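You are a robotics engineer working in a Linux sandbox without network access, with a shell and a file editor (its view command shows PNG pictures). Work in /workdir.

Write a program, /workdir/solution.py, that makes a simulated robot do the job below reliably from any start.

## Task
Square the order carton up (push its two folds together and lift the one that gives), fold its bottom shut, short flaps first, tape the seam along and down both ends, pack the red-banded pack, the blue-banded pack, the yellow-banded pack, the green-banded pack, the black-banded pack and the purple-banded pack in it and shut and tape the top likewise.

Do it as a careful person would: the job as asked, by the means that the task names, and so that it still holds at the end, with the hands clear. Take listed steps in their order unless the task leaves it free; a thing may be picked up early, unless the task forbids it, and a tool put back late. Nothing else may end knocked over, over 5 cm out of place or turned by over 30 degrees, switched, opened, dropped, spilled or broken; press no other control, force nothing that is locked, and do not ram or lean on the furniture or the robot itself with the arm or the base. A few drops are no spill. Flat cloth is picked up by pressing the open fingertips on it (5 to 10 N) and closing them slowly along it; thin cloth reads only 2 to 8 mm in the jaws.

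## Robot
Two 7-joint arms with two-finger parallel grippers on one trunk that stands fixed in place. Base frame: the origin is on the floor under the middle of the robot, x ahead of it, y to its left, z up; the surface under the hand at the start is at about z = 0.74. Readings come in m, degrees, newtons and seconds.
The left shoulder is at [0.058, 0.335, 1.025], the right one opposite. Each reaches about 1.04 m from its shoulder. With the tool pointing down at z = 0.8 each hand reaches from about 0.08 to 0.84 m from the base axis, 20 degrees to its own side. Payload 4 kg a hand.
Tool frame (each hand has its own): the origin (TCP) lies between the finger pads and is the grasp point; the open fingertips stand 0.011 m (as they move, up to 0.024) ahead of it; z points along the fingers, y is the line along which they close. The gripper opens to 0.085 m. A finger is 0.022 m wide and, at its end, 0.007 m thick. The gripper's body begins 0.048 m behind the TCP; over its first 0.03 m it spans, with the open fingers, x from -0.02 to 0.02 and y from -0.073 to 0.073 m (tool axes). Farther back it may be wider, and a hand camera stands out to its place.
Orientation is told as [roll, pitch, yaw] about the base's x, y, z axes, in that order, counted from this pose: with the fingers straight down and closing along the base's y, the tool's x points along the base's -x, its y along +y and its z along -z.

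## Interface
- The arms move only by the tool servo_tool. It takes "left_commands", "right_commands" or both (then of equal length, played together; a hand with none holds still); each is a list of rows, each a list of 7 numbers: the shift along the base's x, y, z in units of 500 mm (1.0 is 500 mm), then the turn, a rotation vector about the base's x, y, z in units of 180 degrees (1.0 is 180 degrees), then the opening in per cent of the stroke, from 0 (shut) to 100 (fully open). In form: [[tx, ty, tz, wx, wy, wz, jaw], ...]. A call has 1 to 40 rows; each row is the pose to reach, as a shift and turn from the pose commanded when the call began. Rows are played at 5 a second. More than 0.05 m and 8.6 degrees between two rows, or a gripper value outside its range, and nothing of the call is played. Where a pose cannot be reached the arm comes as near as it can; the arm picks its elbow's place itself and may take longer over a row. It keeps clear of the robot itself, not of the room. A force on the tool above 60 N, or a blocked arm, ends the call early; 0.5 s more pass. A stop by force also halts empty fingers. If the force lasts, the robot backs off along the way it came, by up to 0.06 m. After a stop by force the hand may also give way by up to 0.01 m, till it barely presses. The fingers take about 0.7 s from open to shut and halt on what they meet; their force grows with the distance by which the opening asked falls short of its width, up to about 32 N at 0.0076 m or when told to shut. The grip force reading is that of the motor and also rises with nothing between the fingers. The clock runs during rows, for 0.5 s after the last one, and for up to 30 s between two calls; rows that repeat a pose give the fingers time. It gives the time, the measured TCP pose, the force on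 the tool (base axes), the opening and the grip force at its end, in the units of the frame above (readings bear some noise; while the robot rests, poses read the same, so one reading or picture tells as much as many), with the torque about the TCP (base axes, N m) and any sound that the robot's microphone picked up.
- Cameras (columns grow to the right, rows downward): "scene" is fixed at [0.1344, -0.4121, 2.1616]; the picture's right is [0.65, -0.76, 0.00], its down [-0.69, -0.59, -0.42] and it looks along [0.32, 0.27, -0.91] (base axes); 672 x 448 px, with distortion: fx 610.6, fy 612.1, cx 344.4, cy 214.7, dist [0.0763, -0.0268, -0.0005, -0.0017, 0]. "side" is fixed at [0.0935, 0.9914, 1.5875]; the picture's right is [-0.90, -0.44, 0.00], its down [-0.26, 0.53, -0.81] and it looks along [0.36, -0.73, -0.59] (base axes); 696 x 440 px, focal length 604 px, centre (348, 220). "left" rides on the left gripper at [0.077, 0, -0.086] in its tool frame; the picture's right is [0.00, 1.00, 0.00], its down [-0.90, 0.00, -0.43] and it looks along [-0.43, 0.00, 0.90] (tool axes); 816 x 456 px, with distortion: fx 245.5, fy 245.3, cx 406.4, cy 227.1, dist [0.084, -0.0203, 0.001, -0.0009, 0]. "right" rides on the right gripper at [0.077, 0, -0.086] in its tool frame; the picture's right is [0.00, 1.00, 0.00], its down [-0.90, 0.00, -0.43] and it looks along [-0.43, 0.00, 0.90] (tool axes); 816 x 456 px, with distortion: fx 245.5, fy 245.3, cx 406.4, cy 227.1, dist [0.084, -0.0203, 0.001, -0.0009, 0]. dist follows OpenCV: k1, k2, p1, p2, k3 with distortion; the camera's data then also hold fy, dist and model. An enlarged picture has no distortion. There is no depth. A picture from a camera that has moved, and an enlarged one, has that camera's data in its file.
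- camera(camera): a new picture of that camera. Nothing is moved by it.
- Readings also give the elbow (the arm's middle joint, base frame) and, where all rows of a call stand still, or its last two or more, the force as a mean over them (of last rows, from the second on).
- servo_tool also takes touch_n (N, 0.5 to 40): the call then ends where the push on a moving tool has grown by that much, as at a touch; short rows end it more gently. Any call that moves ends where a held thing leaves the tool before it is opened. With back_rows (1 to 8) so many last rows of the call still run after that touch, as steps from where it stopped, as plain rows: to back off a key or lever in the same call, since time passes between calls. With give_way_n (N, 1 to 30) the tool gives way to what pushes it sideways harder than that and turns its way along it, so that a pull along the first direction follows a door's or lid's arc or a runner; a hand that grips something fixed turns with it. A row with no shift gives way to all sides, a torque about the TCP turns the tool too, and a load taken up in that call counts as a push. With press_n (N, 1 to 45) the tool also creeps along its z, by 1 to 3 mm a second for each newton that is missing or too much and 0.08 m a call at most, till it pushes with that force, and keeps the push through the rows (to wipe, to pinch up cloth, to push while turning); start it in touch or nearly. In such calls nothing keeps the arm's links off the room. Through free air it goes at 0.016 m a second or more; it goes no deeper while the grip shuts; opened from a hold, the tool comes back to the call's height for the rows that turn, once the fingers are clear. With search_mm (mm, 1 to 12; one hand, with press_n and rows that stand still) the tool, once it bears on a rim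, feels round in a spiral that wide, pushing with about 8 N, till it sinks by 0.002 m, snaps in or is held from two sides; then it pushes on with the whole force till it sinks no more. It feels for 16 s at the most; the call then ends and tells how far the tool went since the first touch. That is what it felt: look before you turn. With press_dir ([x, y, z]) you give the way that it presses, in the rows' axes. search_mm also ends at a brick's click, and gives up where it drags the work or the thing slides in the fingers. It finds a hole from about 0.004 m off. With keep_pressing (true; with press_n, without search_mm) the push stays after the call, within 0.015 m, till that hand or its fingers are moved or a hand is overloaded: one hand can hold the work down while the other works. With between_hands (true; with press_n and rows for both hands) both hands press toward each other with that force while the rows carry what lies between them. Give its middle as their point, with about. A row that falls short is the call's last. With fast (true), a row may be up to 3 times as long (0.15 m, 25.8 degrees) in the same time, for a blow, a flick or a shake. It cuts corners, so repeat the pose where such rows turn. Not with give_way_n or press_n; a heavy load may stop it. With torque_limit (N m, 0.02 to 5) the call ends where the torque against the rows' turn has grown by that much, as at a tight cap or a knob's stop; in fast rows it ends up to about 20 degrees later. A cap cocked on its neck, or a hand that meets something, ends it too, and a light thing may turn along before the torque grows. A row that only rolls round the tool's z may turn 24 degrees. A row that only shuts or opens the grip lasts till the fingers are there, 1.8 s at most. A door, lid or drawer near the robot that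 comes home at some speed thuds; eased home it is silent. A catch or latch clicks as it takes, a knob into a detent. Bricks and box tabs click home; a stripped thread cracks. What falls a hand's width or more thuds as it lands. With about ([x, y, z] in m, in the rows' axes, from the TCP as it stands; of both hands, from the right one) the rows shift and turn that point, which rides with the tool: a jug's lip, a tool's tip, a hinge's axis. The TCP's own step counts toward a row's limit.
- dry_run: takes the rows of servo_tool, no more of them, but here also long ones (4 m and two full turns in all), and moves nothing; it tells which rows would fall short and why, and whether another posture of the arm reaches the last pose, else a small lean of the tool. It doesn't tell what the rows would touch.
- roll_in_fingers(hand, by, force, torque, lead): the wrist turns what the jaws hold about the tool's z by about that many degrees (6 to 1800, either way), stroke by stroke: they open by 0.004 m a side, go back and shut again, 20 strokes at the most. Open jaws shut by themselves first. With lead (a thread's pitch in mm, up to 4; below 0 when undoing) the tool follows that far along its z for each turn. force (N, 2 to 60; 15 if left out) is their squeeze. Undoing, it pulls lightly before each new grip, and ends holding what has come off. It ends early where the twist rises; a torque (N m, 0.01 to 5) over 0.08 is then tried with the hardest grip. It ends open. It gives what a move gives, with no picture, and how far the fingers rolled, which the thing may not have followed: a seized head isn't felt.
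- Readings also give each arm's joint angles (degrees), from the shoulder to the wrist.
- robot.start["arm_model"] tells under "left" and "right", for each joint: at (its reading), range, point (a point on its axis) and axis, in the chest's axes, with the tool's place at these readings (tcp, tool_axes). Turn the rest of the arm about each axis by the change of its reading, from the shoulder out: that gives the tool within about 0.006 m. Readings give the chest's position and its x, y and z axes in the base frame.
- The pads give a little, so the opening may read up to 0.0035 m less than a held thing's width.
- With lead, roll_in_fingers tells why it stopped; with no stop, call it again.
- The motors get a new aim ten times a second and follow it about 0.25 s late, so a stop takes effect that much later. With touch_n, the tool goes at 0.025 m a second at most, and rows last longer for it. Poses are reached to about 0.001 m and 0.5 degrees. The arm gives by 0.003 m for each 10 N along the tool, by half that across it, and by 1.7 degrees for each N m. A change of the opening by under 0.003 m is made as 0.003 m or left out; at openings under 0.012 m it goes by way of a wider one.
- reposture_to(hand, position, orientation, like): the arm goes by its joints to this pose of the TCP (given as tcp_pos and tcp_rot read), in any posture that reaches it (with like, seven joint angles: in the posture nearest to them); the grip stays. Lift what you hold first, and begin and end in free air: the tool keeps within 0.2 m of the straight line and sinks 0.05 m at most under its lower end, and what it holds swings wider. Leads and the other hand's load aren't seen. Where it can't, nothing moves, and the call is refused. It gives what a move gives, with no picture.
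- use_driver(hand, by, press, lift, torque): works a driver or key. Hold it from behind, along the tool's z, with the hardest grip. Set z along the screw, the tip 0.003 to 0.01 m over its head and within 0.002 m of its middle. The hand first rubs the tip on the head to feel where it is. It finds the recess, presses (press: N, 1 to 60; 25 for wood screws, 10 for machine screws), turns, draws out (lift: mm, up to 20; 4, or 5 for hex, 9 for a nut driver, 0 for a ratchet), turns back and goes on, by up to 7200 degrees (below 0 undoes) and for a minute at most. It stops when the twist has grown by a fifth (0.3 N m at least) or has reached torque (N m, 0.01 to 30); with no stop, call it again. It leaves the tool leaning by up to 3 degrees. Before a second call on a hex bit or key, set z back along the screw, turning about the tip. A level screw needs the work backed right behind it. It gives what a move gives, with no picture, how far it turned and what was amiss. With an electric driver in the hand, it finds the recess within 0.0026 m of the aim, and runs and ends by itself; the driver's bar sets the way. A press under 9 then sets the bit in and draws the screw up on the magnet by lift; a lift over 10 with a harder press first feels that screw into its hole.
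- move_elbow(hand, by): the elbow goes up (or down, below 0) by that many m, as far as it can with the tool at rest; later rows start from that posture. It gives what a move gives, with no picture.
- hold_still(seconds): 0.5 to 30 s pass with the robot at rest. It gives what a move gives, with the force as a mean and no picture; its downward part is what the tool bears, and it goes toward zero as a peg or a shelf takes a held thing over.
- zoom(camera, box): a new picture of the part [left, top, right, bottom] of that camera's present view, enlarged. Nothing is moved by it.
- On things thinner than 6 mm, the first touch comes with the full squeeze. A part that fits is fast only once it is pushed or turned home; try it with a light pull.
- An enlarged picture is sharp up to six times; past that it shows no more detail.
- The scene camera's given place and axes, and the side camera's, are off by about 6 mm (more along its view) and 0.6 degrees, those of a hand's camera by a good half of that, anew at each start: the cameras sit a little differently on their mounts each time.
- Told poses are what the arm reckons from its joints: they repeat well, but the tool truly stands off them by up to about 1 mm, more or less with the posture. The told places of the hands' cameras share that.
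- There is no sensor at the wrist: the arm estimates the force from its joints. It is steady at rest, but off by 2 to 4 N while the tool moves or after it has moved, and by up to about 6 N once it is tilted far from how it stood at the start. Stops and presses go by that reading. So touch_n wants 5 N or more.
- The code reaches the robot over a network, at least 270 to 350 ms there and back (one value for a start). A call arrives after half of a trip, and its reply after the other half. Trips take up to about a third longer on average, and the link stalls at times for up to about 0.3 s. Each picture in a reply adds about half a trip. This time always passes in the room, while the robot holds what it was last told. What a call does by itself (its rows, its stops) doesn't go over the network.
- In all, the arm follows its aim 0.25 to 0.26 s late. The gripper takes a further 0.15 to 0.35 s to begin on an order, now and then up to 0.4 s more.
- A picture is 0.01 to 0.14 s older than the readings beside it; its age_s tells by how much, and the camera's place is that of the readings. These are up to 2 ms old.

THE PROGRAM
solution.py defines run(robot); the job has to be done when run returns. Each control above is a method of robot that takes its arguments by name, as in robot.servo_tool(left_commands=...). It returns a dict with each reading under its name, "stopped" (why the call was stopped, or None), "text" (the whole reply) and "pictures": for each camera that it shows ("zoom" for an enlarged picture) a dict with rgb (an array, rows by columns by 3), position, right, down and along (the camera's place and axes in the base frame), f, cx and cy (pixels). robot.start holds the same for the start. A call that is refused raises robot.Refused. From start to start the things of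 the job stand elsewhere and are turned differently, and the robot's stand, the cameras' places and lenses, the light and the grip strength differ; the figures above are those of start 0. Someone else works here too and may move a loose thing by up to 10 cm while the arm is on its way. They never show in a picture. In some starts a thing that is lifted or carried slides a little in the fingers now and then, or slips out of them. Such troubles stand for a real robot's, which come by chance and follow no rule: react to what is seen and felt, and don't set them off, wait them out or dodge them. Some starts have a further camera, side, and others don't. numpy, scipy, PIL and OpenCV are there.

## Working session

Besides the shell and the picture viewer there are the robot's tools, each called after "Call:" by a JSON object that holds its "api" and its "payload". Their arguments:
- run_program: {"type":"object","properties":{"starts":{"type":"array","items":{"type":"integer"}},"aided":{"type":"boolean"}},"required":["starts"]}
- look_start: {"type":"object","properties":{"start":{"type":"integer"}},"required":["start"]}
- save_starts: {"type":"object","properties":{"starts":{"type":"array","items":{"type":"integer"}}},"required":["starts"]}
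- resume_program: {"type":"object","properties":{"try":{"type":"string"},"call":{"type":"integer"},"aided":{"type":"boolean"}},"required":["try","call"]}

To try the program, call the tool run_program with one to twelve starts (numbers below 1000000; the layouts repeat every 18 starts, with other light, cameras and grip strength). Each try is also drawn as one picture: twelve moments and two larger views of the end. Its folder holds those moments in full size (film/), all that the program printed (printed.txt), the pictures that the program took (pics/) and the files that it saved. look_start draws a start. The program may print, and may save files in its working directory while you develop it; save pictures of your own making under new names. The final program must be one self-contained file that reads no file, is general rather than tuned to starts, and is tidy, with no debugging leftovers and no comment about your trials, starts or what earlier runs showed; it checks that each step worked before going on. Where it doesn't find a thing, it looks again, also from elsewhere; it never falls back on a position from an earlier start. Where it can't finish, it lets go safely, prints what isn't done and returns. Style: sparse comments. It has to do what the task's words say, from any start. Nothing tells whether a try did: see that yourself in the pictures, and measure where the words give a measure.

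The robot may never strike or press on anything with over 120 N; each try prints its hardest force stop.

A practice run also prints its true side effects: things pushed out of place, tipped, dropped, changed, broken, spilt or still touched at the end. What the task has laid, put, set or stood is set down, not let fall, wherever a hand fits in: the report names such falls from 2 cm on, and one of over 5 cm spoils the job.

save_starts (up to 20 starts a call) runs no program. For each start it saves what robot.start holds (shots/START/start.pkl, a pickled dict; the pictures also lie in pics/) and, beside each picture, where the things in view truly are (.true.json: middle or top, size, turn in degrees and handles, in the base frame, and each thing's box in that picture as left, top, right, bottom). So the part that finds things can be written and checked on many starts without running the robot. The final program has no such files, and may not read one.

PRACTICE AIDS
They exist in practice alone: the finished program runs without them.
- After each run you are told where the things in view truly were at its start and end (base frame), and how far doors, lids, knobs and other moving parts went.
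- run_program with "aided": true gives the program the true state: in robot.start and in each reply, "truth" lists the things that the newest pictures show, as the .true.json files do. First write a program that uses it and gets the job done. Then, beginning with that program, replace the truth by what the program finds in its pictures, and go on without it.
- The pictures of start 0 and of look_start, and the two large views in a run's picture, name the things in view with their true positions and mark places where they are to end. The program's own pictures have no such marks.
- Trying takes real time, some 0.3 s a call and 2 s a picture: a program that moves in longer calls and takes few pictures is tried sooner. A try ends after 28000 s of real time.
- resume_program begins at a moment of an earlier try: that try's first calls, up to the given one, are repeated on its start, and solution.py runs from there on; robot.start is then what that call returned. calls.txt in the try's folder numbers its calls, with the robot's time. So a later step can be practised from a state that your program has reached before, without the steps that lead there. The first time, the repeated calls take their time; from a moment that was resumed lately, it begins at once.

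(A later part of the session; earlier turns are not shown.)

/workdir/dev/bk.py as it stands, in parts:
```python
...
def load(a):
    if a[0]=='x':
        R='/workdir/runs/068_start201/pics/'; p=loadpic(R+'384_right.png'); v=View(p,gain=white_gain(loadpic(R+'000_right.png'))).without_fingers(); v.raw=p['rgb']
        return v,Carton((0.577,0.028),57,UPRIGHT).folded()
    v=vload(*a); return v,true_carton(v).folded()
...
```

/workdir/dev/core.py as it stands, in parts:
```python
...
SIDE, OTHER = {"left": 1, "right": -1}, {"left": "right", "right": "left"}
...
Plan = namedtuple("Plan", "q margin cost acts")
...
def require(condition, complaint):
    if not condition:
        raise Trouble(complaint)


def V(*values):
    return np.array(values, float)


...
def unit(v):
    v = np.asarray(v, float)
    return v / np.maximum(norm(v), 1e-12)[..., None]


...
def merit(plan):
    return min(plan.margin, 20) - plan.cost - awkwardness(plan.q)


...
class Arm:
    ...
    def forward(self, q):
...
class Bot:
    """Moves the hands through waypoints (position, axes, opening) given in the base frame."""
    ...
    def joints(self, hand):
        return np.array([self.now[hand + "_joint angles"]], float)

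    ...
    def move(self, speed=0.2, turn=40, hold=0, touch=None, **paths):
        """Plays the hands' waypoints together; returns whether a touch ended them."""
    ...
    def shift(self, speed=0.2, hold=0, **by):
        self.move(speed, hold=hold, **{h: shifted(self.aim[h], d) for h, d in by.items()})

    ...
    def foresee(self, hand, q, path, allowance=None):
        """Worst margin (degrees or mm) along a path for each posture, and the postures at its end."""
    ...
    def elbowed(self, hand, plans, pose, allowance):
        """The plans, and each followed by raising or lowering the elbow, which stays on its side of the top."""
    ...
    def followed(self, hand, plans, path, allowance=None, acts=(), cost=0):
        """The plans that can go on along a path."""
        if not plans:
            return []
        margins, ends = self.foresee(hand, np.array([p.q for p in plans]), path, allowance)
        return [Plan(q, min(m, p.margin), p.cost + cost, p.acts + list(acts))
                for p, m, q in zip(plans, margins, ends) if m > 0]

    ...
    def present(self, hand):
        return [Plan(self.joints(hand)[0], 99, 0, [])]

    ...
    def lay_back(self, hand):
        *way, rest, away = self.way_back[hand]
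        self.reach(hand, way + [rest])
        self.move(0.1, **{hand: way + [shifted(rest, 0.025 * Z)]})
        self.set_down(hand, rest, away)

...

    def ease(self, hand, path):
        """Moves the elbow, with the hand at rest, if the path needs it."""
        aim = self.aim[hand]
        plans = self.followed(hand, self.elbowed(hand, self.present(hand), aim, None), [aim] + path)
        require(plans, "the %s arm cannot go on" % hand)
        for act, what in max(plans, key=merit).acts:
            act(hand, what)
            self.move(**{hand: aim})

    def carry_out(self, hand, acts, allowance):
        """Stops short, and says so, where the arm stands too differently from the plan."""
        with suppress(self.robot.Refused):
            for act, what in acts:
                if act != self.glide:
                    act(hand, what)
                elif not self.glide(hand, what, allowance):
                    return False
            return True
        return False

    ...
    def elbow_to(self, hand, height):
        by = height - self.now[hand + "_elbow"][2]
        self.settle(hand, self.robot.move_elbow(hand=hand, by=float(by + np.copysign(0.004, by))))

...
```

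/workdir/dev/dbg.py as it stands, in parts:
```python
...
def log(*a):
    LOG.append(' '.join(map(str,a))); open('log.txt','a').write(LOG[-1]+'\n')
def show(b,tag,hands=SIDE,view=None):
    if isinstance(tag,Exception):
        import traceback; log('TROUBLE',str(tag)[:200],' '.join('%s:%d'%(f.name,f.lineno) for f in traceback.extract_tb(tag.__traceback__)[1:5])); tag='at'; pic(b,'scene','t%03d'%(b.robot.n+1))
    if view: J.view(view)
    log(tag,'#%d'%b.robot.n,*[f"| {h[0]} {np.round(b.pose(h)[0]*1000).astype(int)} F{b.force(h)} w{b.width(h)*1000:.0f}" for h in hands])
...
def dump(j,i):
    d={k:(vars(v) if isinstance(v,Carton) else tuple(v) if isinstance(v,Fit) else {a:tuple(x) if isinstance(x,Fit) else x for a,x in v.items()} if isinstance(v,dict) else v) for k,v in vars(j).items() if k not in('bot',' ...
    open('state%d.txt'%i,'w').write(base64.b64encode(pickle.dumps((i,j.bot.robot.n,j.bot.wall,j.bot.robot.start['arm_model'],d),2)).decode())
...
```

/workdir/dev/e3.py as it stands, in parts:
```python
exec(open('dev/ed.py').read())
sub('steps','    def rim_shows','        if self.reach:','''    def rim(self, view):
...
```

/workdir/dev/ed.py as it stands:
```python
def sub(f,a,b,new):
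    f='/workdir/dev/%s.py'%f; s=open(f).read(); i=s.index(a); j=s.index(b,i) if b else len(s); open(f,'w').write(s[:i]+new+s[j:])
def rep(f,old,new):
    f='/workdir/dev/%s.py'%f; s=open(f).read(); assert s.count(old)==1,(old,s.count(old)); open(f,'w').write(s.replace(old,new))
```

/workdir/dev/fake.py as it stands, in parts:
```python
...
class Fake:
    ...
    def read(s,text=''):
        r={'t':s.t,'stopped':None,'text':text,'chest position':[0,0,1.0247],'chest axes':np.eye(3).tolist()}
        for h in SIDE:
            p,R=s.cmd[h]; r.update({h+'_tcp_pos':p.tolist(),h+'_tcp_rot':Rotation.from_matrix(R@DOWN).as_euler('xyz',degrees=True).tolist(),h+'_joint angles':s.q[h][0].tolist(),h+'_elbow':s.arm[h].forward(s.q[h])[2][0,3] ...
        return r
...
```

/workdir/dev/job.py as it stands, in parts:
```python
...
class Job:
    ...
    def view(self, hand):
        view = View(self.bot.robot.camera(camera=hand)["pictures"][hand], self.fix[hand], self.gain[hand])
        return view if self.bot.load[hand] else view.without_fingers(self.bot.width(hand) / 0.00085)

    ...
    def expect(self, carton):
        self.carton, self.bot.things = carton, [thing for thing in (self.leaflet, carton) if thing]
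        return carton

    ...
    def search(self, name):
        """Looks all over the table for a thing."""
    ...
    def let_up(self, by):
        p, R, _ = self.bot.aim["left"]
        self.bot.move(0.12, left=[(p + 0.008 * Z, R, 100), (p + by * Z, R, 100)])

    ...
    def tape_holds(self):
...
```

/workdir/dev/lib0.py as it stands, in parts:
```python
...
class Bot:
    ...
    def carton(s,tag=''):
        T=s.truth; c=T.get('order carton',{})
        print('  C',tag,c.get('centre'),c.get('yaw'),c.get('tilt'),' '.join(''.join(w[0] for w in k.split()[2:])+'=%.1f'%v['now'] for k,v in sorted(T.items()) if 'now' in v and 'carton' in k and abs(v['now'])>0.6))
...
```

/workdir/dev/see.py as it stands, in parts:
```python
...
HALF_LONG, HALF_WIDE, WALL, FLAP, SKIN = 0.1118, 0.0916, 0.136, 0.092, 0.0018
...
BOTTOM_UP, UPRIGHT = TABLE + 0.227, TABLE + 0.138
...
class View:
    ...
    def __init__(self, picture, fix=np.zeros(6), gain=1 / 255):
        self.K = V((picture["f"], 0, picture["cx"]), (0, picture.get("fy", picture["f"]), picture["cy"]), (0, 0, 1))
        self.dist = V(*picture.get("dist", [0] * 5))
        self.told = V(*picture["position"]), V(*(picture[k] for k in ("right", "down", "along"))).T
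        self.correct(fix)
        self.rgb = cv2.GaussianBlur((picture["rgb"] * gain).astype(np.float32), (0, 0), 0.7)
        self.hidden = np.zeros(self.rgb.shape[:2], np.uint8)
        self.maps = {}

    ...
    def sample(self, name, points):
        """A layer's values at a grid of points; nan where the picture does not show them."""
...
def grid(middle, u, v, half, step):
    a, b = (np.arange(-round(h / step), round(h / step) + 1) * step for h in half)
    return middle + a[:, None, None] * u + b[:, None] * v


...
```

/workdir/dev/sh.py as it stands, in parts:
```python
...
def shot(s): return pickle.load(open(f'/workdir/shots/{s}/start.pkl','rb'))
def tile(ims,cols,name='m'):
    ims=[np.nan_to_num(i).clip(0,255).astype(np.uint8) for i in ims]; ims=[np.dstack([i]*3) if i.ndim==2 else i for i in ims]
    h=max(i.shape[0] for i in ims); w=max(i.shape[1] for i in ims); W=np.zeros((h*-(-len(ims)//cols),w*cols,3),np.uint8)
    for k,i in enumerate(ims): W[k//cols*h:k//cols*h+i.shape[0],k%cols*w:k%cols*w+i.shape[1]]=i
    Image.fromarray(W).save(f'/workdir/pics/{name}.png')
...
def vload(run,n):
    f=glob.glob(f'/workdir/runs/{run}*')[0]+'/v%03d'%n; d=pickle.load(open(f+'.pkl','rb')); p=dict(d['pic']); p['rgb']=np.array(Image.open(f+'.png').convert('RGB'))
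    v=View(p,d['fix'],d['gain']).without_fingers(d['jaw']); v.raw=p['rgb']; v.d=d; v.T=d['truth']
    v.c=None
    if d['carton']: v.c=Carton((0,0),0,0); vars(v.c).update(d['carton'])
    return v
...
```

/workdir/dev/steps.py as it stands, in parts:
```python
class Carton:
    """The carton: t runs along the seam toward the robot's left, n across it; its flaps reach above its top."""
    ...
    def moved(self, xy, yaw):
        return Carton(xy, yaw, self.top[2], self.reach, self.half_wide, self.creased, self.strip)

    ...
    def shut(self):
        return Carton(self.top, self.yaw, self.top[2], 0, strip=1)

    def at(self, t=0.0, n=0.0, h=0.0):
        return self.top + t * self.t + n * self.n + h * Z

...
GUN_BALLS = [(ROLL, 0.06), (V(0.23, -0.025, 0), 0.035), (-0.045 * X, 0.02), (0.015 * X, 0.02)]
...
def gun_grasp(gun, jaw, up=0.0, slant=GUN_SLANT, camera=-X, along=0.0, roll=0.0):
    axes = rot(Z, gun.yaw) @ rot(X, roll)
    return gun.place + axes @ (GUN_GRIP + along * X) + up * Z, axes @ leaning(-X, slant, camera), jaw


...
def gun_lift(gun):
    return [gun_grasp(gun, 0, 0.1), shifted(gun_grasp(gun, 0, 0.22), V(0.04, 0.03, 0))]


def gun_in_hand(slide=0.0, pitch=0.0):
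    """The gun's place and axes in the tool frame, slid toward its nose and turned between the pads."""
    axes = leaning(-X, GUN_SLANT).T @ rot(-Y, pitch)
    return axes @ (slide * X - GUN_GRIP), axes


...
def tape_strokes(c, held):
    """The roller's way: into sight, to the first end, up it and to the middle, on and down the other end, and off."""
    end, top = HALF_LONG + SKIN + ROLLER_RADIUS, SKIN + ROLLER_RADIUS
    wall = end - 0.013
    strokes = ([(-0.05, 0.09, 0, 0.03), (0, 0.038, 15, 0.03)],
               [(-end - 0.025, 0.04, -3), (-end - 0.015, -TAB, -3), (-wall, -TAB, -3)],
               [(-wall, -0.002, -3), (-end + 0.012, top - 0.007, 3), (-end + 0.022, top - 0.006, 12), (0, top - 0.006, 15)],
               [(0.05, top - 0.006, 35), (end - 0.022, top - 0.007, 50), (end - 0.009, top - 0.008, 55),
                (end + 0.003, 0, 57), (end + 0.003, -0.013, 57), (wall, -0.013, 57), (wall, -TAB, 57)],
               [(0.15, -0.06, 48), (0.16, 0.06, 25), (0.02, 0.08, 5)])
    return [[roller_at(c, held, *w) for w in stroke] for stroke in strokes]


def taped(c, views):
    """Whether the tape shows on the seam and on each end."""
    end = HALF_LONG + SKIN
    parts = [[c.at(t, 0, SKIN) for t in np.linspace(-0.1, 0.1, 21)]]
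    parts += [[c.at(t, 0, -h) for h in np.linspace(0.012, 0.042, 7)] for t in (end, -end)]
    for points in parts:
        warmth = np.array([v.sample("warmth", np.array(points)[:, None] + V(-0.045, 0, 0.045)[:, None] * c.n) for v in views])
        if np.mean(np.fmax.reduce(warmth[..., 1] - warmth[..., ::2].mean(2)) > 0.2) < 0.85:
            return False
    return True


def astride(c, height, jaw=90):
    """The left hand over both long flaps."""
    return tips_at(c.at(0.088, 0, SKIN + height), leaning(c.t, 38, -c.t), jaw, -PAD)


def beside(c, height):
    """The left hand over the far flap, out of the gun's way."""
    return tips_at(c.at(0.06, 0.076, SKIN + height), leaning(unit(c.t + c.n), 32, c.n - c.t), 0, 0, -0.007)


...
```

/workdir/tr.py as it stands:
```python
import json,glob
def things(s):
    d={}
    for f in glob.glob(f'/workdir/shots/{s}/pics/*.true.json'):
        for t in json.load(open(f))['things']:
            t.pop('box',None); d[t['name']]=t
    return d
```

View /workdir/pics/m.png

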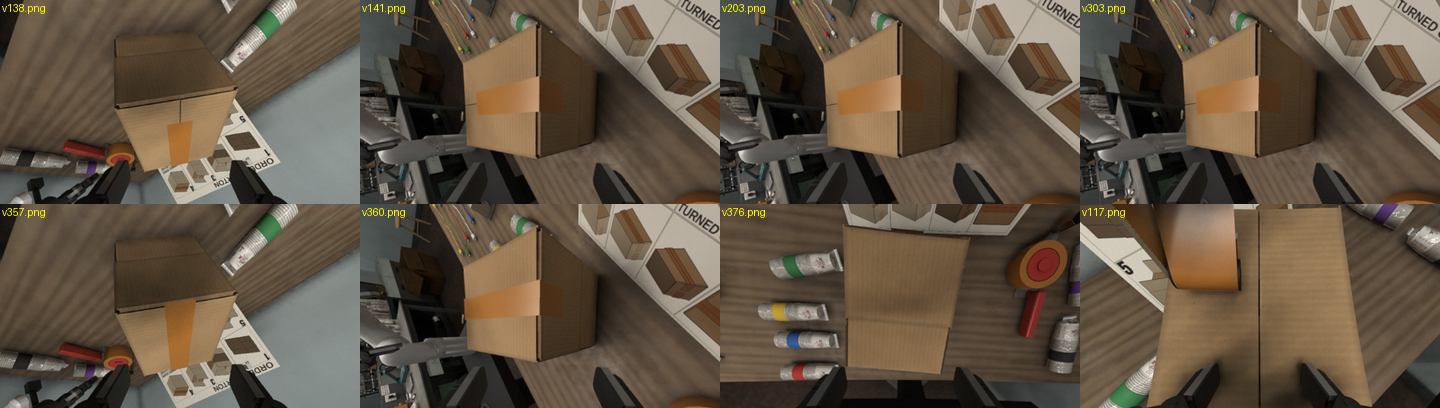

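```bash
cd /workdir; cat > dev/ts.py <<'E'
import glob,re,sys
for d in sorted(sum([glob.glob('/workdir/runs/'+p) for p in sys.argv[1:]],[])):
    try: L=open(d+'/log.txt').read()
    except: continue
    out=[]
    for m in re.finditer(r'roller \[ *(\S+)[^\]]*\] (\S+)/[^\n]*\n(stick.*?)\n(?:off|TROUBLE)',L,re.S):
        s='%+3d/%3s'%(1000*float(m.group(1)),m.group(2))
        for l in m.group(3).split('\n'):
            k=l.split()[0]
            if k in('top','mid'): s+=' %4s'%l.split()[1]
            if k in('mid','second','far'):
                F=[float(x) for x in re.findall(r'F\[([^\]]*)\]',l)[1].split()]; w=l.split()[-1]
                s+=' '+(w if k=='mid' else '(%3.0f,%3.0f)%s'%(-.77*F[0]+.63*F[1],F[2],w))
            if 'snap' in l: s+=' SNAP'
        out.append(s)
    if out: print(d[-12:].replace('_start',' '),' || '.join(out[:2]))
E
python3 dev/ts.py '063*' '066*' '074*'
```

```text
063 110  +4/ -1  4.8  8.5 w22 (  5, 14)w25 (  2, 10)w37 SNAP ||  +4/ -1  7.3  8.8 w22 (  2, -5)w22 (  9, -5)w22 SNAP SNAP
063 111  +7/ -3  6.7  7.8 w22 (  1, -6)w22 (  7, -4)w23 SNAP ||  +7/ -4  8.3  9.1 w22 (  1, -6)w22 (  6, -4)w23 SNAP SNAP
063 113  +6/  0  6.9  9.5 w22 (  0, -3)w22 (  7, -3)w22 SNAP || +14/ -2  8.8  8.7 w22 ( -1, -4)w22 (  7, -3)w22 SNAP SNAP
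063 117  +9/ -0  3.6 12.3 w22 (  1, 14)w27 (  1, 13)w36 SNAP || +11/ -2  7.0  9.6 w22 (  0, -2)w22 (  9, -2)w22 SNAP SNAP
063 119 +10/ -0  5.4 11.2 w22 ( -2, -6)w22 (  4, -6)w22 SNAP ||  +6/ -0  4.5 11.0 w22 ( -0, -5)w22 (  7, -5)w22 SNAP SNAP
063 120  +9/  0  4.8  8.6 w22 (  1, -2)w22 (  6, -1)w22 SNAP ||  +6/  0  7.1  7.5 w22 ( -0, -2)w22 (  6,  0)w22 SNAP SNAP
063 121  +7/ -2  7.5  9.0 w22 ( -2, -6)w22 (  3, -6)w23 SNAP || +12/ -3  2.0  6.8 w22 ( -2, -4)w22 (  5, -4)w23 SNAP SNAP
063 123  +8/ -2  9.6 10.3 w22 ( -1, -5)w22 (  3, -5)w22 SNAP ||  +9/ -3  6.0  8.2 w22 ( -3, -3)w22 (  5, -4)w22 SNAP SNAP
066 142  +5/  0  9.0  8.1 w22 (  0, -1)w22 (  6, -2)w22 SNAP ||  +4/  0  7.4  7.7 w22 ( -0, -3)w22 (  6,  0)w22 SNAP SNAP
066 144  +6/  0  4.3  9.1 w22 ( -1, -3)w22 (  5, -3)w22 SNAP ||  +8/  0  6.2  7.6 w22 ( -0, -3)w22 (  3, -3)w22 SNAP SNAP
066 145 +12/ -5 -0.4  7.7 w22 ( -0, -3)w22 (  6, -3)w22 SNAP || +13/ -0  3.7  9.9 w22 ( -2, -2)w22 (  5, -1)w22 SNAP SNAP
066 148  +7/ -2  6.7  7.1 w22 ( -1, -1)w22 (  3, -1)w23 SNAP ||  +6/ -2  6.1  9.1 w22 ( -0, -3)w22 (  5, -2)w23 SNAP
066 149  +8/ -3  5.8  7.8 w22 (  2, -3)w22 (  6, -3)w22 SNAP ||  +6/ -3  9.0  8.0 w22 (  2, -4)w22 (  8, -2)w22 SNAP SNAP
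066 150 +10/ -0  0.5  7.1 w22 ( -2, -4)w22 (  4, -3)w22 SNAP
066 151  +9/ -4  5.6  9.8 w22 ( -3, -4)w22 (  4, -4)w22 SNAP || +11/ -2  7.2  8.9 w22 ( -2, -5)w22 (  4, -4)w22 SNAP SNAP
066 152  +6/ -4  6.8  8.8 w22 (  0, -4)w22 (  5, -1)w22 SNAP ||  +4/ -1  7.6 10.9 w22 (  2, -4)w22 (  7, -4)w22 SNAP SNAP
066 154  +6/  0  6.8  8.9 w22 (  3,  0)w22 ( 10,  1)w22 SNAP ||  +1/  1  2.7 10.6 w23 (  5, 14)w28 (  4, 14)w37 SNAP
066 157  +8/ -0  4.0  9.9 w22 (  2, -3)w22 (  5, -4)w22 SNAP ||  +7/  0  6.8  8.0 w22 ( -1, -2)w22 (  6, -2)w22 SNAP SNAP
066 158  +5/ -2  4.8  9.8 w22 (  1, -2)w22 (  8,  0)w22 SNAP
066 161  +6/ -0  7.0  6.7 w22 ( -1, -5)w22 (  5, -3)w22 SNAP ||  +5/ -2  5.5  7.6 w22 ( -1, -4)w22 (  4, -4)w22 SNAP SNAP
074 212  +9/ -3  1.5  9.6 w22 ( -0,  6)w28 (  1,  7)w38 SNAP ||  -8/-11  1.8 SNAP  5.4 w22 ( -2, -6)w22 (  2, -3)w22
074 213 +11/ -0  2.5  7.0 w22 (  2, -4)w22 (  7, -4)w22 SNAP ||  +9/  0  7.8  8.3 w22 (  2, -4)w22 (  7, -4)w22 SNAP
074 227  +3/ -1  7.5  8.5 w22 (  1, -8)w22 (  6, -7)w22 SNAP ||  +3/ -2  7.7  8.8 w22 (  1, -8)w22
074 229  +8/  0  6.0  8.4 w22 ( -1, -3)w22 (  5,  1)w22 SNAP ||  +5/ -0  6.9  6.7 w22 ( -3,  2)w22 (  6,  2)w22 SNAP
```

```bash
cd /workdir; python3 - <<'E'
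exec(open('dev/ed.py').read())
sub('steps','def taped','def astride','''def taped(c, view, side):
    """The least share of its way on which the tape shows, on that side's half of the seam or down its end."""
    shares = []
    for start, end in (((0, 0, SKIN), (0.106, 0, SKIN)), ((HALF_LONG + SKIN, 0, -0.008), (HALF_LONG + SKIN, 0, -0.044))):
        points = np.array([c.at(*p) for p in np.linspace(start, end, 19) * V(side, 1, 1)])
        warmth = view.sample("warmth", points[:, None] + V(-0.045, 0, 0.045)[:, None] * c.n)
        shares.append(warmth[:, 1] - warmth[:, ::2].mean(1))
    return shares


''')
E
cat > dev/bt.py <<'E'
exec(open('/workdir/dev/sh.py').read())
np.set_printoptions(precision=1)
rows=[]
for d in sorted(sum([glob.glob('/workdir/runs/'+p) for p in sys.argv[1:]],[])):
    for f in sorted(glob.glob(d+'/v*.pkl')):
        D=pickle.load(open(f,'rb'))
        if not D['by'].startswith('tape_holds'): continue
        v=vload(d.split('/')[-1],int(f[-7:-4])); top,wall=taped(v.c,v,SIDE[D['hand']])
        rows.append((d[-3:]+':'+f[-7:-4],D['hand'][0],top,wall))
pickle.dump(rows,open('/tmp/bt.pkl','wb'))
for h in 'lr':
    R=[r for r in rows if r[1]==h]; print(h,len(R))
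    for k in (2,3): print(np.nanpercentile([r[k] for r in R],(15,50),axis=0)[:,::2])
    print('top low',[(r[0],int(100*np.mean(r[2]>0.2))) for r in R if np.mean(r[2]>0.2)<0.9])
    print('wall low',[(r[0],int(100*np.mean(r[3]>0.2))) for r in R if np.mean(r[3]>0.2)<0.9])
E
python3 dev/bt.py '063*' '066*' '074*'
```

```text
l 62
[[0.1 0.1 0.2 0.1 0.1 0.1 0.  0.  0.  0. ]
 [0.6 0.6 0.6 0.6 0.6 0.6 0.6 0.6 0.6 0.5]]
[[0.  0.  0.  0.  0.  0.  0.  0.  0.  0. ]
 [0.5 0.4 0.5 0.5 0.4 0.5 0.5 0.4 0.5 0.5]]
top low [('114:127', 0), ('114:139', 0), ('114:151', 0), ('114:163', 0), ('118:182', 0), ('118:200', 0), ('118:218', 0), ('118:236', 0), ('123:117', 0), ('154:365', 89), ('157:127', 0), ('212:138', 57), ('212:152', 57), ('212:199', 52), ('212:214', 57), ('212:255', 57), ('212:300', 57), ('212:314', 57)]
wall low [('110:125', 0), ('114:127', 0), ('114:139', 0), ('114:151', 0), ('114:163', 0), ('117:117', 0), ('118:182', 0), ('118:200', 0), ('118:218', 0), ('118:236', 0), ('123:117', 0), ('148:368', 89), ('154:365', 0), ('157:127', 0), ('212:138', 0), ('212:152', 0), ('212:199', 0), ('212:214', 0), ('212:255', 0), ('212:300', 0), ('212:314', 0), ('212:357', 0)]
r 58
[[ 0.3  0.2  0.1  0.1  0.  -0.1 -0.1 -0.2 -0.2 -0.2]
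 [ 0.4  0.4  0.3  0.3  0.1  0.1  0.  -0.  -0.  -0. ]]
[[-0.1  0.1  0.3  0.4  0.4  0.4  0.3  0.3  0.3  0.3]
 [ 0.4  0.4  0.4  0.4  0.4  0.4  0.4  0.4  0.4  0.4]]
top low [('110:128', 73), ('110:372', 31), ('111:379', 47), ('113:129', 84), ('113:368', 47), ('117:119', 63), ('117:366', 21), ('118:184', 0), ('118:202', 0), ('118:220', 0), ('118:238', 0), ('119:130', 31), ('119:413', 42), ('120:126', 73), ('120:355', 31), ('121:139', 5), ('121:420', 21), ('123:119', 0), ('123:168', 26), ('123:461', 42), ('142:154', 68), ('142:416', 26), ('144:141', 68), ('144:368', 15), ('145:145', 73), ('145:399', 31), ('148:133', 84), ('148:371', 36), ('149:134', 10), ('149:365', 26), ('150:145', 73), ('151:133', 15), ('152:126', 73), ('152:382', 26), ('154:133', 73), ('154:367', 36), ('157:129', 0), ('157:175', 63), ('157:405', 26), ('158:209', 63), ('161:135', 31), ('161:371', 42), ('212:141', 68), ('212:154', 63), ('212:203', 68), ('212:216', 68), ('212:257', 63), ('212:303', 68), ('212:316', 68), ('212:360', 68), ('213:131', 26), ('213:389', 36), ('227:134', 26), ('227:381', 36), ('229:146', 73), ('229:382', 26)]
wall low [('110:372', 84), ('113:368', 89), ('118:184', 0), ('118:202', 0), ('118:220', 0), ('118:238', 0), ('120:355', 84), ('121:420', 89), ('123:119', 0), ('142:416', 84), ('144:368', 78), ('152:382', 84), ('157:129', 0), ('157:405', 89), ('161:371', 89), ('227:381', 89), ('229:382', 78)]
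```

```bash
cd /workdir && python3 - <<'E'
exec(open('dev/ed.py').read())
sub('steps','def taped','def astride','''def taped(c, left, right):
    """Whether the tape shows on the seam and, from its own side, on each end."""
    end, down = HALF_LONG + SKIN, np.linspace(-0.016, -0.046, 11)
    for points, views in (([c.at(t, 0, SKIN) for t in np.linspace(-0.1, 0.1, 21)], (left, right)),
                          ([c.at(end, 0, h) for h in down], [left]), ([c.at(-end, 0, h) for h in down], [right])):
        warmth = np.array([v.sample("warmth", np.array(points)[:, None] + V(-0.045, 0, 0.045)[:, None] * c.n) for v in views])
        if np.mean(np.fmax.reduce(warmth[..., 1] - warmth[..., ::2].mean(2)) > 0.18) < 0.85:
            return False
    return True


''')
rep('job','taped(c, views)','taped(c, *views)')
E
sed -n '/^TROUBLE/,$p' runs/074_start227/log.txt | grep -v "elbow\|^at" | cut -c1-100 | head; grep "#357" runs/074_start227/log.txt
cat > dev/tv.py <<'E'
# tiles of the far end (left camera) for each tape check of runs
exec(open('/workdir/dev/sh.py').read())
ims=[]
for d in sorted(sum([glob.glob('/workdir/runs/'+p) for p in sys.argv[1:]],[])):
    fs=sorted(glob.glob(d+'/pics/*_left.png')); last={}
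    for f in fs:
        j=json.load(open(f[:-4]+'.json')); p,a=V(*j['position']),V(*j['along'])
        if 0.25<p[0]<0.47 and 0.05<p[1]<0.36 and 0.98<p[2]<1.26 and a[0]>0.3 and abs(a[1])<0.5 and int(f.split('/')[-1][:3])>80: last[p[2]>1.1]=f
    for k,f in last.items():
        im=np.array(Image.open(f).convert('RGB'))[60:340,308:508]; im=cv2.resize(im,None,fx=.6,fy=.6,interpolation=cv2.INTER_AREA)
        im=(255*(im/255)**0.7).astype(np.uint8); cv2.putText(im,d[-3:]+' '+f.split('/')[-1][:3],(2,12),0,0.45,(255,255,0),1); ims.append(im)
tile(ims,12)
E
python3 dev/tv.py '068*' '074_start227'
```

```text
TROUBLE a pose is out of reach tape:1521 run_tape:1490 move:261 play:294
    moved #366 red tape [0.627, -0.347, 0.794] 2.0 2
    moved #367 red tape [0.628, -0.347, 0.772] 2.0 1
   see #376 locate [0.585 0.028] 58/1.6 (54) err [-1.   1.7] 0.3
   see #376 locate [0.586 0.028] 59/0.0 (72) err [-0.5  1.8] 0.9
   see #384 l:gun [ 0.532 -0.365] 2/0.0 (67) err [-2.1  1.3] -0.3
  swing right [-57  21 -75  94  20  80 -20] off 3
== 18 put the tape gun back #386 t1189
   see #388 l:gun [ 0.532 -0.365] 2/0.0 (70) err [-1.9  0.8] -0.1
END
  #357 servo right hand out of reach, approached as far as the arm can: row 2 (row 2: the arm would meet the robot's body; short by 0.005 m and
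```

View /workdir/pics/m.png

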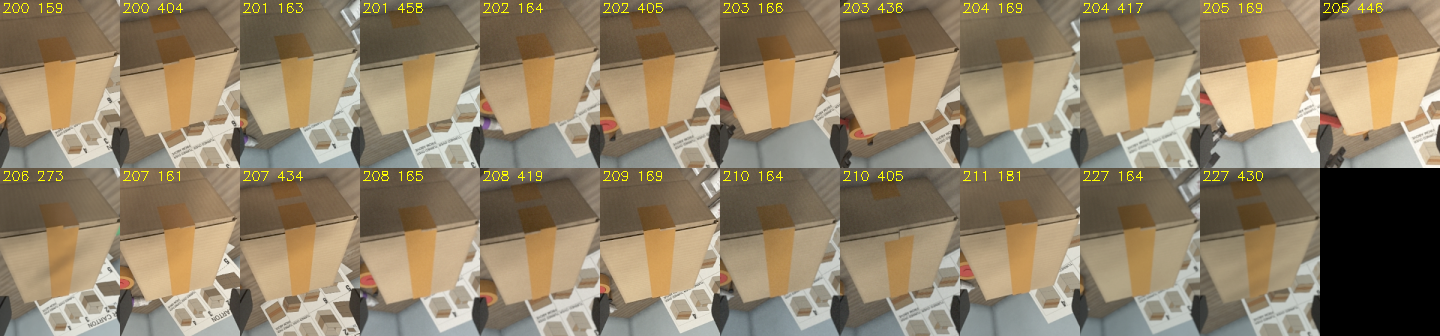

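```bash
cd /workdir; python3 - <<'E'
exec(open('/workdir/dev/sh.py').read())
ims=[]
for r,ns in (('074_start227',None),('074_start229',None)):
    for f in sorted(glob.glob('/workdir/runs/%s/v*.pkl'%r)):
        D=pickle.load(open(f,'rb'))
        if D['by'].startswith('tape_holds'):
            v=vload(r,int(f[-7:-4])); c=v.c; s=SIDE[D['hand']]
            im=v.sample('rgb',grid(c.at(s*(HALF_LONG+SKIN),0,-0.06),-Z,c.n,(0.08,0.05),0.001)); im=(255*np.nan_to_num(im).clip(0,1)**0.55).astype(np.uint8)
            cv2.putText(im,f[-7:-4]+D['hand'][0],(2,12),0,0.45,(255,255,0),1); im[70,:8]=255; ims.append(im)
tile(ims,8)
E
sed -n '354,366p' runs/074_start227/calls.txt | tr '\n' ';'; python3 -c "
import json; J=json.load(open('/workdir/runs/074_start227/joints.json'))
for i in (345,348,350,351,354,355,356,358,359,360): print(i+1,J[i]['right'])"
```

```text
354 1083.3 s servo_tool;355 1093.5 s servo_tool;356 1095.1 s servo_tool;357 1096.3 s servo_tool;358 1096.7 s camera;359 1098.4 s servo_tool;360 1101.4 s servo_tool;361 1104.3 s servo_tool;362 1106.2 s servo_tool;363 1114.8 s servo_tool;364 1118.2 s move_elbow;365 1120.2 s servo_tool;366 1124.2 s servo_tool;346 [-2.6, 43.8, -19.0, 68.1, -30.3, 44.7, 65.7]
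349 [23.8, 16.6, -9.9, 98.7, -15.9, 19.2, 45.1]
351 [84.0, 35.2, 84.0, 100.9, -81.3, 52.9, 91.5]
352 [84.0, 35.2, 84.1, 100.8, -81.1, 53.0, 91.4]
355 [103.1, 119.9, 161.9, 111.4, -103.2, 96.0, 59.7]
356 [103.2, 118.5, 159.1, 113.1, -104.5, 95.0, 62.1]
357 [103.6, 119.8, 158.6, 113.3, -104.8, 94.5, 61.1]
359 [103.6, 119.9, 158.6, 113.3, -104.8, 94.5, 61.1]
360 [110.7, 86.5, 150.5, 96.2, -85.7, 83.1, 73.0]
361 [110.7, 86.6, 150.5, 96.2, -85.7, 83.1, 72.9]
```

View /workdir/pics/m.png

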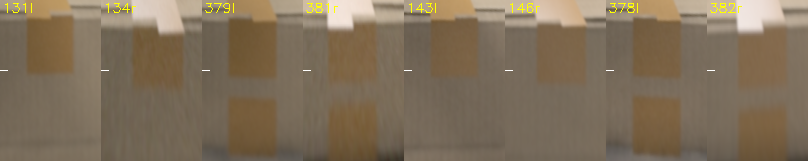

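```bash
cd /workdir && cat > dev/t13.py <<'E'
exec(open('/workdir/dev/sh.py').read())
import re
class R: start=shot(0); Refused=KeyError
b=Bot(R); A=b.arm['right']; np.set_printoptions(precision=2)
for d in sorted(sum([glob.glob('/workdir/runs/'+p) for p in sys.argv[1:]],[])):
    L=open(d+'/log.txt').read(); J=json.load(open(d+'/joints.json')); out=[]
    for n in re.findall(r'\nsecond #(\d+)',L)[:2]:
        q=np.array([J[int(n)+1]['right']]); p,_,pts,_=A.forward(q); out.append('%s e%s w%s'%(q[0,:3].round().astype(int),pts[0,3],pts[0,5]))
    print(d[-3:],*out)
E
python3 dev/t13.py '066*' '074*'
```

```text
142 [ 58  44 -43] e[ 0.22 -0.09  1.33] w[0.11 0.14 1.15] [ 57  49 -41] e[ 0.24 -0.07  1.3 ] w[0.1  0.08 1.06]
144 [ 57  43 -43] e[ 0.22 -0.1   1.34] w[0.11 0.14 1.15] [ 59  47 -39] e[ 0.22 -0.07  1.31] w[0.09 0.07 1.06]
145 [ 72  45 -30] e[ 0.15 -0.05  1.32] w[0.07 0.21 1.17] [ 71  43 -30] e[ 0.16 -0.06  1.33] w[0.05 0.06 1.07]
148 [ 66  41 -30] e[ 0.18 -0.08  1.34] w[0.11 0.16 1.16] [ 57  49 -42] e[ 0.24 -0.07  1.31] w[0.1  0.08 1.07]
149 [ 62  41 -35] e[ 0.19 -0.09  1.34] w[0.11 0.15 1.16] [ 58  48 -41] e[ 0.23 -0.07  1.31] w[0.09 0.08 1.07]
150 [ 65  42 -33] e[ 0.18 -0.08  1.34] w[0.1  0.17 1.16]
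151 [ 67  41 -24] e[ 0.17 -0.08  1.34] w[0.13 0.18 1.17] [ 55  48 -42] e[ 0.24 -0.08  1.31] w[0.11 0.07 1.07]
152 [ 62  43 -36] e[ 0.2  -0.08  1.34] w[0.11 0.16 1.16] [ 56  49 -43] e[ 0.24 -0.07  1.3 ] w[0.1  0.08 1.07]
154 [ 59  44 -42] e[ 0.22 -0.09  1.33] w[0.11 0.15 1.15] [ 59  49 -38] e[ 0.23 -0.06  1.3 ] w[0.09 0.07 1.05]
157 [ 61  42 -36] e[ 0.2  -0.09  1.34] w[0.11 0.15 1.15] [ 61  47 -36] e[ 0.21 -0.07  1.32] w[0.09 0.07 1.06]
158 [ 69  47 -34] e[ 0.18 -0.05  1.32] w[0.08 0.2  1.16]
161 [ 62  41 -36] e[ 0.2  -0.09  1.34] w[0.11 0.14 1.15] [ 59  48 -39] e[ 0.22 -0.07  1.31] w[0.09 0.09 1.07]
212 [ 77  46 -21] e[ 0.14 -0.04  1.32] w[0.08 0.22 1.15] [82 46 -9] e[ 0.11 -0.03  1.32] w[0.1  0.24 1.17]
213 [ 62  42 -36] e[ 0.2  -0.09  1.34] w[0.11 0.15 1.15] [ 55  50 -46] e[ 0.25 -0.07  1.3 ] w[0.09 0.07 1.06]
227 [ 60  41 -39] e[ 0.21 -0.1   1.34] w[0.11 0.13 1.15] [104 120 159] e[-0.01  0.03  0.81] w[0.09 0.08 1.11]
229 [ 62  41 -35] e[ 0.19 -0.09  1.35] w[0.11 0.14 1.15] [ 59  48 -39] e[ 0.23 -0.07  1.31] w[0.1  0.08 1.06]
```

```bash
cd /workdir && cat > dev/t14.py <<'E'
exec(open('/workdir/dev/sh.py').read())
import re
class R: start=shot(11); Refused=KeyError
b=Bot(R); A=b.arm['right']; np.set_printoptions(precision=3)
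J=json.load(open('/workdir/runs/074_start227/joints.json'))
c=Carton((0.586,0.027),58,UPRIGHT).shut()
s=tape_strokes(c,gun_in_hand(0,-2))
def aside(q):
    sh,el,wr=A.forward(q)[2][0,1::2]; return round((el-sh)@unit(np.cross(wr-sh,Z)),3)
for i in (343,344,345,346,347,348,350,351):
    q=np.array([J[i]['right']]); p,Rr,pts,_=A.forward(q); path=[(p[0],Rr[0],0)]+s[3]+s[4]
    print(i+1,q[0].round(),aside(q),b.foresee('right',q,path)[0])
    if i==348:
        for pl in b.followed('right',b.elbowed('right',[Plan(q[0],99,0,[])],path[0],None),path): print('  ',round(pl.margin),round(merit(pl)),[a[1]-pts[0,3,2] for a in pl.acts])
# side prediction of all elbow moves
out=[]
for d in sorted(glob.glob('/workdir/runs/06[369]_*')+glob.glob('/workdir/runs/074*')):
    J=json.load(open(d+'/joints.json'))
    for l in open(d+'/calls.txt'):
        if 'move_elbow' in l:
            n=int(l.split()[0])
            if n>len(J): continue
            for h in SIDE:
                A=b.arm[h]; q0,q1=np.array([J[n-2][h]]),np.array([J[n-1][h]])
                if abs(q1-q0).max()>3: out.append((SIDE[h],aside(q0),aside(q1),A.forward(q1)[2][0,3,2]-A.forward(q0)[2][0,3,2],q0[0,1]))
out=np.array(out); print(len(out)); print(out[(out[:,1]*out[:,2]<0)&(out[:,3]<0)]); o=out[(out[:,1]*out[:,2]>0)&(out[:,3]<0)]; print(np.sort(abs(o[:,1]))[:25])
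E
python3 dev/t14.py
```

```text
344 [ 27.  19.  -8.  92. -13.  23.  41.] 0.016 [-87.354]
345 [ 27.  19.  -8.  92. -13.  23.  41.] 0.016 [-87.354]
346 [ -3.  44. -19.  68. -30.  45.  66.] 0.051 [-90.391]
347 [ -2.  41. -20.  74. -31.  39.  67.] 0.054 [-90.384]
348 [  7.  26. -16.  85. -24.  30.  60.] 0.037 [-89.684]
349 [ 24.  17. -10.  99. -16.  19.  45.] 0.018 [-88.403]
   20 18 [np.float64(-0.19879063065797564)]
   20 18 [np.float64(-0.16810551099581472)]
   20 18 [np.float64(-0.1384889310591757)]
   20 18 [np.float64(-0.08473518460985718)]
   20 18 [np.float64(-0.06164427362783309)]
   20 18 [np.float64(-0.04169404925883624)]
   15 13 [np.float64(-0.02527281992716479)]
   11 10 [np.float64(-0.012700206182888696)]
351 [ 84.  35.  84. 101. -81.  53.  92.] -0.191 [-93.266]
352 [ 84.  35.  84. 101. -81.  53.  91.] -0.191 [-93.281]Traceback (most recent call last):
  File "/workdir/dev/t14.py", line 24, in <module>
    A=b.arm[h]; q0,q1=np.array([J[n-2][h]]),np.array([J[n-1][h]])
                                ~~~~~~^^^
TypeError: 'NoneType' object is not subscriptable
```

```bash
cd /workdir && sed -i 's/if n>len(J): continue/if n>len(J) or not J[n-2]: continue/' dev/t14.py; python3 dev/t14.py | tail -n +17; for d in runs/066* runs/074*; do grep -A2 "^mid" $d/log.txt | grep "elbow" | head -2| cut -c14-60 | tr '\n' ' '; echo; done
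```

```text
708
[[-1.     0.018 -0.191 -0.064 16.6  ]]
[0.005 0.013 0.015 0.015 0.015 0.016 0.016 0.017 0.017 0.017 0.017 0.017 0.017 0.017 0.018 0.018 0.018 0.019 0.019 0.02  0.02  0.02  0.021 0.021 0.021]
 -0.034 [-10  27 -72  86  56  44 -20]  -0.047 [-14  33 -72  99  66  31 -24] 
 -0.035 [-10  27 -72  86  55  44 -19]  -0.048 [-15  32 -70  99  62  29 -19] 
 -0.012 [ 13  21 -48  79  39  49 -13]  -0.026 [ -6  26 -61  99  46  24  -8] 
 -0.016 [  2  20 -51  84  37  41  -9]  -0.058 [-14  35 -74  96  64  36 -19] 
 -0.021 [ -3  23 -59  82  42  44  -9]  -0.046 [-12  33 -72  96  61  36 -19] 
 -0.018 [  0  21 -57  86  45  40 -16] 
 -0.06 [-14  38 -75  92  63  39 -15] 
 -0.021 [ -2  24 -60  82  44  47 -12]  -0.058 [-14  35 -75  97  67  35 -23] 
 -0.027 [ -9  26 -71  86  55  45 -21]  -0.045 [-15  32 -70 100  66  28 -23] 
 -0.021 [ -4  23 -61  85  46  41 -15]  -0.038 [-13  30 -67  99  58  27 -18] 
 -0.02 [  7  22 -56  83  48  47 -21] 
 -0.025 [ -5  24 -62  85  45  40 -13]  -0.049 [-12  32 -70  97  62  33 -20] 
 -0.01 [ 17  19 -41  80  37  45 -14]  -0.01 [ 14  19 -44  82  40  43 -15] 
 -0.022 [ -6  24 -63  84  46  42 -13]  -0.067 [-17  38 -80  98  71  36 -24] 
 -0.023 [ -7  26 -66  84  47  43 -11]  -0.065 [ 84  35  84 100 -80  54  91] 
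 -0.019 [ -5  21 -60  87  43  38 -12]  -0.042 [-13  32 -69  98  63  30 -21] 
```

```bash
cd /workdir && sed -n '/^== 17/,/^second/p' runs/074_start227/log.txt | cut -c1-130 | tail -9; sed -n '347,352p' runs/074_start227/calls.txt | tr '\n' ';'; python3 - <<'E'
exec(open('dev/ed.py').read())
rep('steps','''(end - 0.009, top - 0.008, 55),
                (end + 0.003, 0, 57), (end + 0.003, -0.013, 57), (wall''','''(end - 0.005, top - 0.008, 54),
                (end + 0.015, top - 0.01, 57), (end + 0.008, -0.013, 57), (wall''')
sub('core','    def ease(','    def carry_out','''    def ease(self, hand, path):
        """Moves the elbow, with the hand at rest, if the path needs it."""
        path = [self.aim[hand]] + path
        plans = self.followed(hand, self.elbowed(hand, self.present(hand), path[0], None), path)
        for act, what in max(plans or self.present(hand), key=merit).acts:
            act(hand, what)
            self.move(**{hand: path[0]})
        require(self.followed(hand, self.present(hand), path), "the %s arm cannot go on" % hand)

''')
E
```

```text
  swing right [  22   30   41  132 -130   34  -47] off 0
   see #338 c:gun [ 0.528 -0.369] 2/0.0 (63) err [-6.7 -0.1] 0.2
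   gun [ 31.   0. -30.] 92
   see #345 roller [0.003 0.   ] -2/0.0 (92)
stick #347 | l [511  72 896] F[-1.   3.  20.9] w79 | r [ 718  -60 1004] F[ 4.6 -2.8 -7.4] w22
top 7.7 #348 | l [511  72 896] F[-0.8  2.7 20.8] w79 | r [ 663  -24 1086] F[ 0.8 -0.9  1.5] w22
mid 8.8 #349 | l [511  72 896] F[-0.9  2.7 20.6] w79 | r [ 567   35 1086] F[ 1.6 -0.6  2.6] w22
  elbow right -0.065 [ 84  35  84 100 -80  54  91]
second #355 | l [570 131 901] F[-0.8  3.9 17.8] w0 | r [352 170 987] F[-0.3  2.  -8.3] w22
347 1064.1 s servo_tool;348 1068.5 s servo_tool;349 1072.4 s servo_tool;350 1076.5 s move_elbow;351 1077.6 s servo_tool;352 1079.0 s servo_tool;
```

```bash
cd /workdir && cat > dev/x.py <<'E'
def exp2(j,first):
    bot=j.bot; bot.robot.n=349
    import re
    c=j.expect(j.carton.moved(CP[:2],CP[2]).shut())
    place, axes = gun_in_hand(); stand=j.gun_stand
    bot.load['right']=[(*(place + axes @ middle), radius) for middle, radius in GUN_BALLS]
    bot.way_back["right"] = gun_lift(stand)[::-1] + [gun_grasp(stand, 0), gun_grasp(stand, 60, 0.12)]
    z=bot.now['right_elbow'][2]
    for by in (-0.008,-0.03,-0.061):
        bot.elbow_to('right',z+by)
    sight, onto, first, second, off = tape_strokes(c, gun_in_hand(-0.006, -2))
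    j.let_up(0.04)
    bot.move(0.12, left=beside(c, 0.03))
    bot.move(0.05, left=beside(c, -0.012))
    for w in second:
        bot.move(0.045,25,hold=1,right=w); show(bot,'w %s'%('rip' in bot.now['text']))
    bot.move(0.08, right=off); show(bot,'off')
    bot.shift(0.1, left=0.08 * Z)
    bot.lay_back('right'); log(j.tape_holds())
def exp(j,f):
    try: exp2(j,f)
    except Trouble as e: show(j.bot,e)
E
l=$(sed -n '/^== 17/,/^second/p' runs/074_start227/log.txt | grep hold_shut | tail -1); echo $l; python3 - "$l" <<'E'
import sys,re
m=re.search(r'\[ *(\S+) +(\S+) *\] (\d+)',sys.argv[1]); open('/workdir/dev/x.py','a').write('CP=(%s,%s,%s)\n'%m.groups())
E
./mk2 074_start227 17
```

```text
see #335 hold_shut [0.583 0.028] 58/0.0 (77) err [-0.8 0.4] -0.1
== 17 tape the top #326 t987
```

Call:
{"api": "resume_program", "payload": {"try": "074_start227", "call": 349, "aided": true}}

```text
start 227: the program ran to its end; ended at 1151 s after 26 calls; force stops 0; side effects: none; picture: runs/075_start227/film.png
truly, at the start (base frame, m): order carton middle [0.594, 0.034, 0.742], turned -79.0 degrees; red-banded pack middle [0.499, 0.304, 0.765], turned 5.0 degrees; order carton inside top [0.533, 0.023, 0.833], turned -79.0 degrees; blue-banded pack middle [0.592, 0.276, 0.765], turned 0.0 degrees; yellow-banded pack middle [0.677, 0.276, 0.765], turned 0.0 degrees; green-banded pack middle [0.769, 0.236, 0.765], turned -4.0 degrees; black-banded pack middle [0.578, -0.506, 0.765], turned 116.0 degrees; purple-banded pack middle [0.814, -0.524, 0.765], turned 80.0 degrees; order carton back bottom flap middle [0.515, -0.164, 0.752], turned to 0.0 degrees (shut 90.0, open 0.0); order carton back wall middle [0.627, -0.143, 0.752], turned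 to 178.0 degrees (shut 90.0, open 0.0); red tape gun middle [0.63, -0.341, 0.769], turned 4.0 degrees; order carton front bottom flap middle [0.482, 0.013, 0.742], turned to 0.0 degrees (shut 90.0, open 0.0); order carton left bottom flap middle [0.482, 0.034, 0.749], turned to 0.0 degrees (shut 90.0, open 0.0); order carton back top flap middle [0.738, -0.122, 0.752], turned to 0.0 degrees (shut 90.0, open 0.0); order carton left wall middle [0.59, 0.054, 0.749], turned to 2.0 degrees (shut 90.0, open 0.0); order carton front top flap middle [0.706, 0.055, 0.742], turned to 0.0 degrees (shut 90.0, open 0.0)
truly, at the end (base frame, m): order carton middle [0.541, -0.052, 0.81], turned 148.0 degrees; red-banded pack middle [0.636, 0.074, 0.772], turned -122.0 degrees; order carton inside top [0.589, 0.026, 0.748], turned 148.0 degrees; blue-banded pack middle [0.566, -0.037, 0.772], turned 58.0 degrees; yellow-banded pack middle [0.603, 0.015, 0.772], turned 60.0 degrees; green-banded pack middle [0.513, 0.069, 0.81], turned -29.0 degrees; black-banded pack middle [0.656, -0.018, 0.816], turned -31.0 degrees; purple-banded pack middle [0.587, 0.027, 0.821], turned 150.0 degrees; order carton right top flap middle [0.531, 0.064, 0.874], turned to 90.0 degrees (shut 90.0, open 0.0); order carton left top flap middle [0.642, -0.008, 0.874], turned to 90.0 degrees (shut 90.0, open 0.0); order carton front top flap middle [0.565, -0.013, 0.878], turned to 90.2 degrees (shut 90.0, open 0.0); order carton left wall middle [0.681, -0.031, 0.81], turned to 88.0 degrees (shut 90.0, open 0.0); order carton right wall middle [0.491, 0.086, 0.81], turned to 88.0 degrees (shut 90.0, open 0.0); order carton back top flap middle [0.608, 0.069, 0.878], turned to 90.2 degrees (shut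 90.0, open 0.0); order carton left bottom flap middle [0.642, -0.008, 0.745], turned to 89.8 degrees (shut 90.0, open 0.0); order carton back wall middle [0.632, 0.107, 0.81], turned to 92.0 degrees (shut 90.0, open 0.0)
truly, parts that move: order carton back bottom flap turns from 90 (shut) to 0 (open) degrees: 0 at the start, 0 to 90.3 on the way, 90 at the end; order carton back wall turns from 90 (shut) to 0 (open) degrees: 178 at the start, 45 to 178 on the way, 92 at the end; order carton front bottom flap turns from 90 (shut) to 0 (open) degrees: 0 at the start, 0 to 90.4 on the way, 90 at the end; order carton left bottom flap turns from 90 (shut) to 0 (open) degrees: 0 at the start, -0.3 to 99.8 on the way, 89.8 at the end; order carton back top flap turns from 90 (shut) to 0 (open) degrees: 0 at the start, 0 to 90.3 on the way, 90.2 at the end; order carton left wall turns from 90 (shut) to 0 (open) degrees: 2 at the start, 2 to 135 on the way, 88 at the end; order carton front top flap turns from 90 (shut) to 0 (open) degrees: 0 at the start, -0.3 to 90.3 on the way, 90.2 at the end; order carton left top flap turns from 90 (shut) to 0 (open) degrees: 0 at the start, 0 to 102.2 on the way, 90 at the end
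```

```bash
cd /workdir; cat runs/075_start227/log.txt | cut -c1-130
```

```text
  elbow right -0.012 [  5  20 -36  98  15  19  18]
  elbow right -0.028 [-10  28 -63  97  52  28 -13]
  elbow right -0.034 [-15  37 -78  97  70  38 -24]
w True #356 | l [570 134 900] F[-5.5  5.2 29.7] w0 | r [ 473   94 1061] F[0.8 0.1 8.5] w23
w True #357 | l [570 134 900] F[-5.7  5.1 29.8] w0 | r [ 392  143 1029] F[ 0.1 -0.1  4.1] w24
w True #358 | l [570 134 900] F[-5.6  5.  29.8] w0 | r [ 370  157 1018] F[0.3 0.2 2.4] w24
w True #359 | l [571 133 900] F[-5.5  5.1 30.1] w0 | r [ 347  172 1002] F[-1.3  0.7 -8.8] w22
w True #360 | l [571 133 900] F[-5.5  5.1 30.1] w0 | r [353 168 985] F[-1.6  1.3 -7.1] w22
w True #361 | l [572 132 900] F[-2.3  2.5 27.9] w0 | r [365 161 986] F[-6.8  6.4 -7.6] w23
w True #362 | l [572 132 900] F[-2.2  2.4 27.9] w0 | r [365 161 934] F[-6.7  5.4 -7.6] w23
  #363 servo heard: snap
off #363 | l [572 132 900] F[-2.1  2.5 27.9] w0 | r [ 580   27 1136] F[-1.6  0.4 -6.7] w22
  elbow right 0.094 [ -8  25 -51  84   8  38  23]
    moved #367 red tape [0.628, -0.348, 0.795] 1.0 2
    moved #368 red tape [0.628, -0.348, 0.771] 1.0 1
  elbow right -0.028 [-52  45 -65 130 128  38  73]
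True
```

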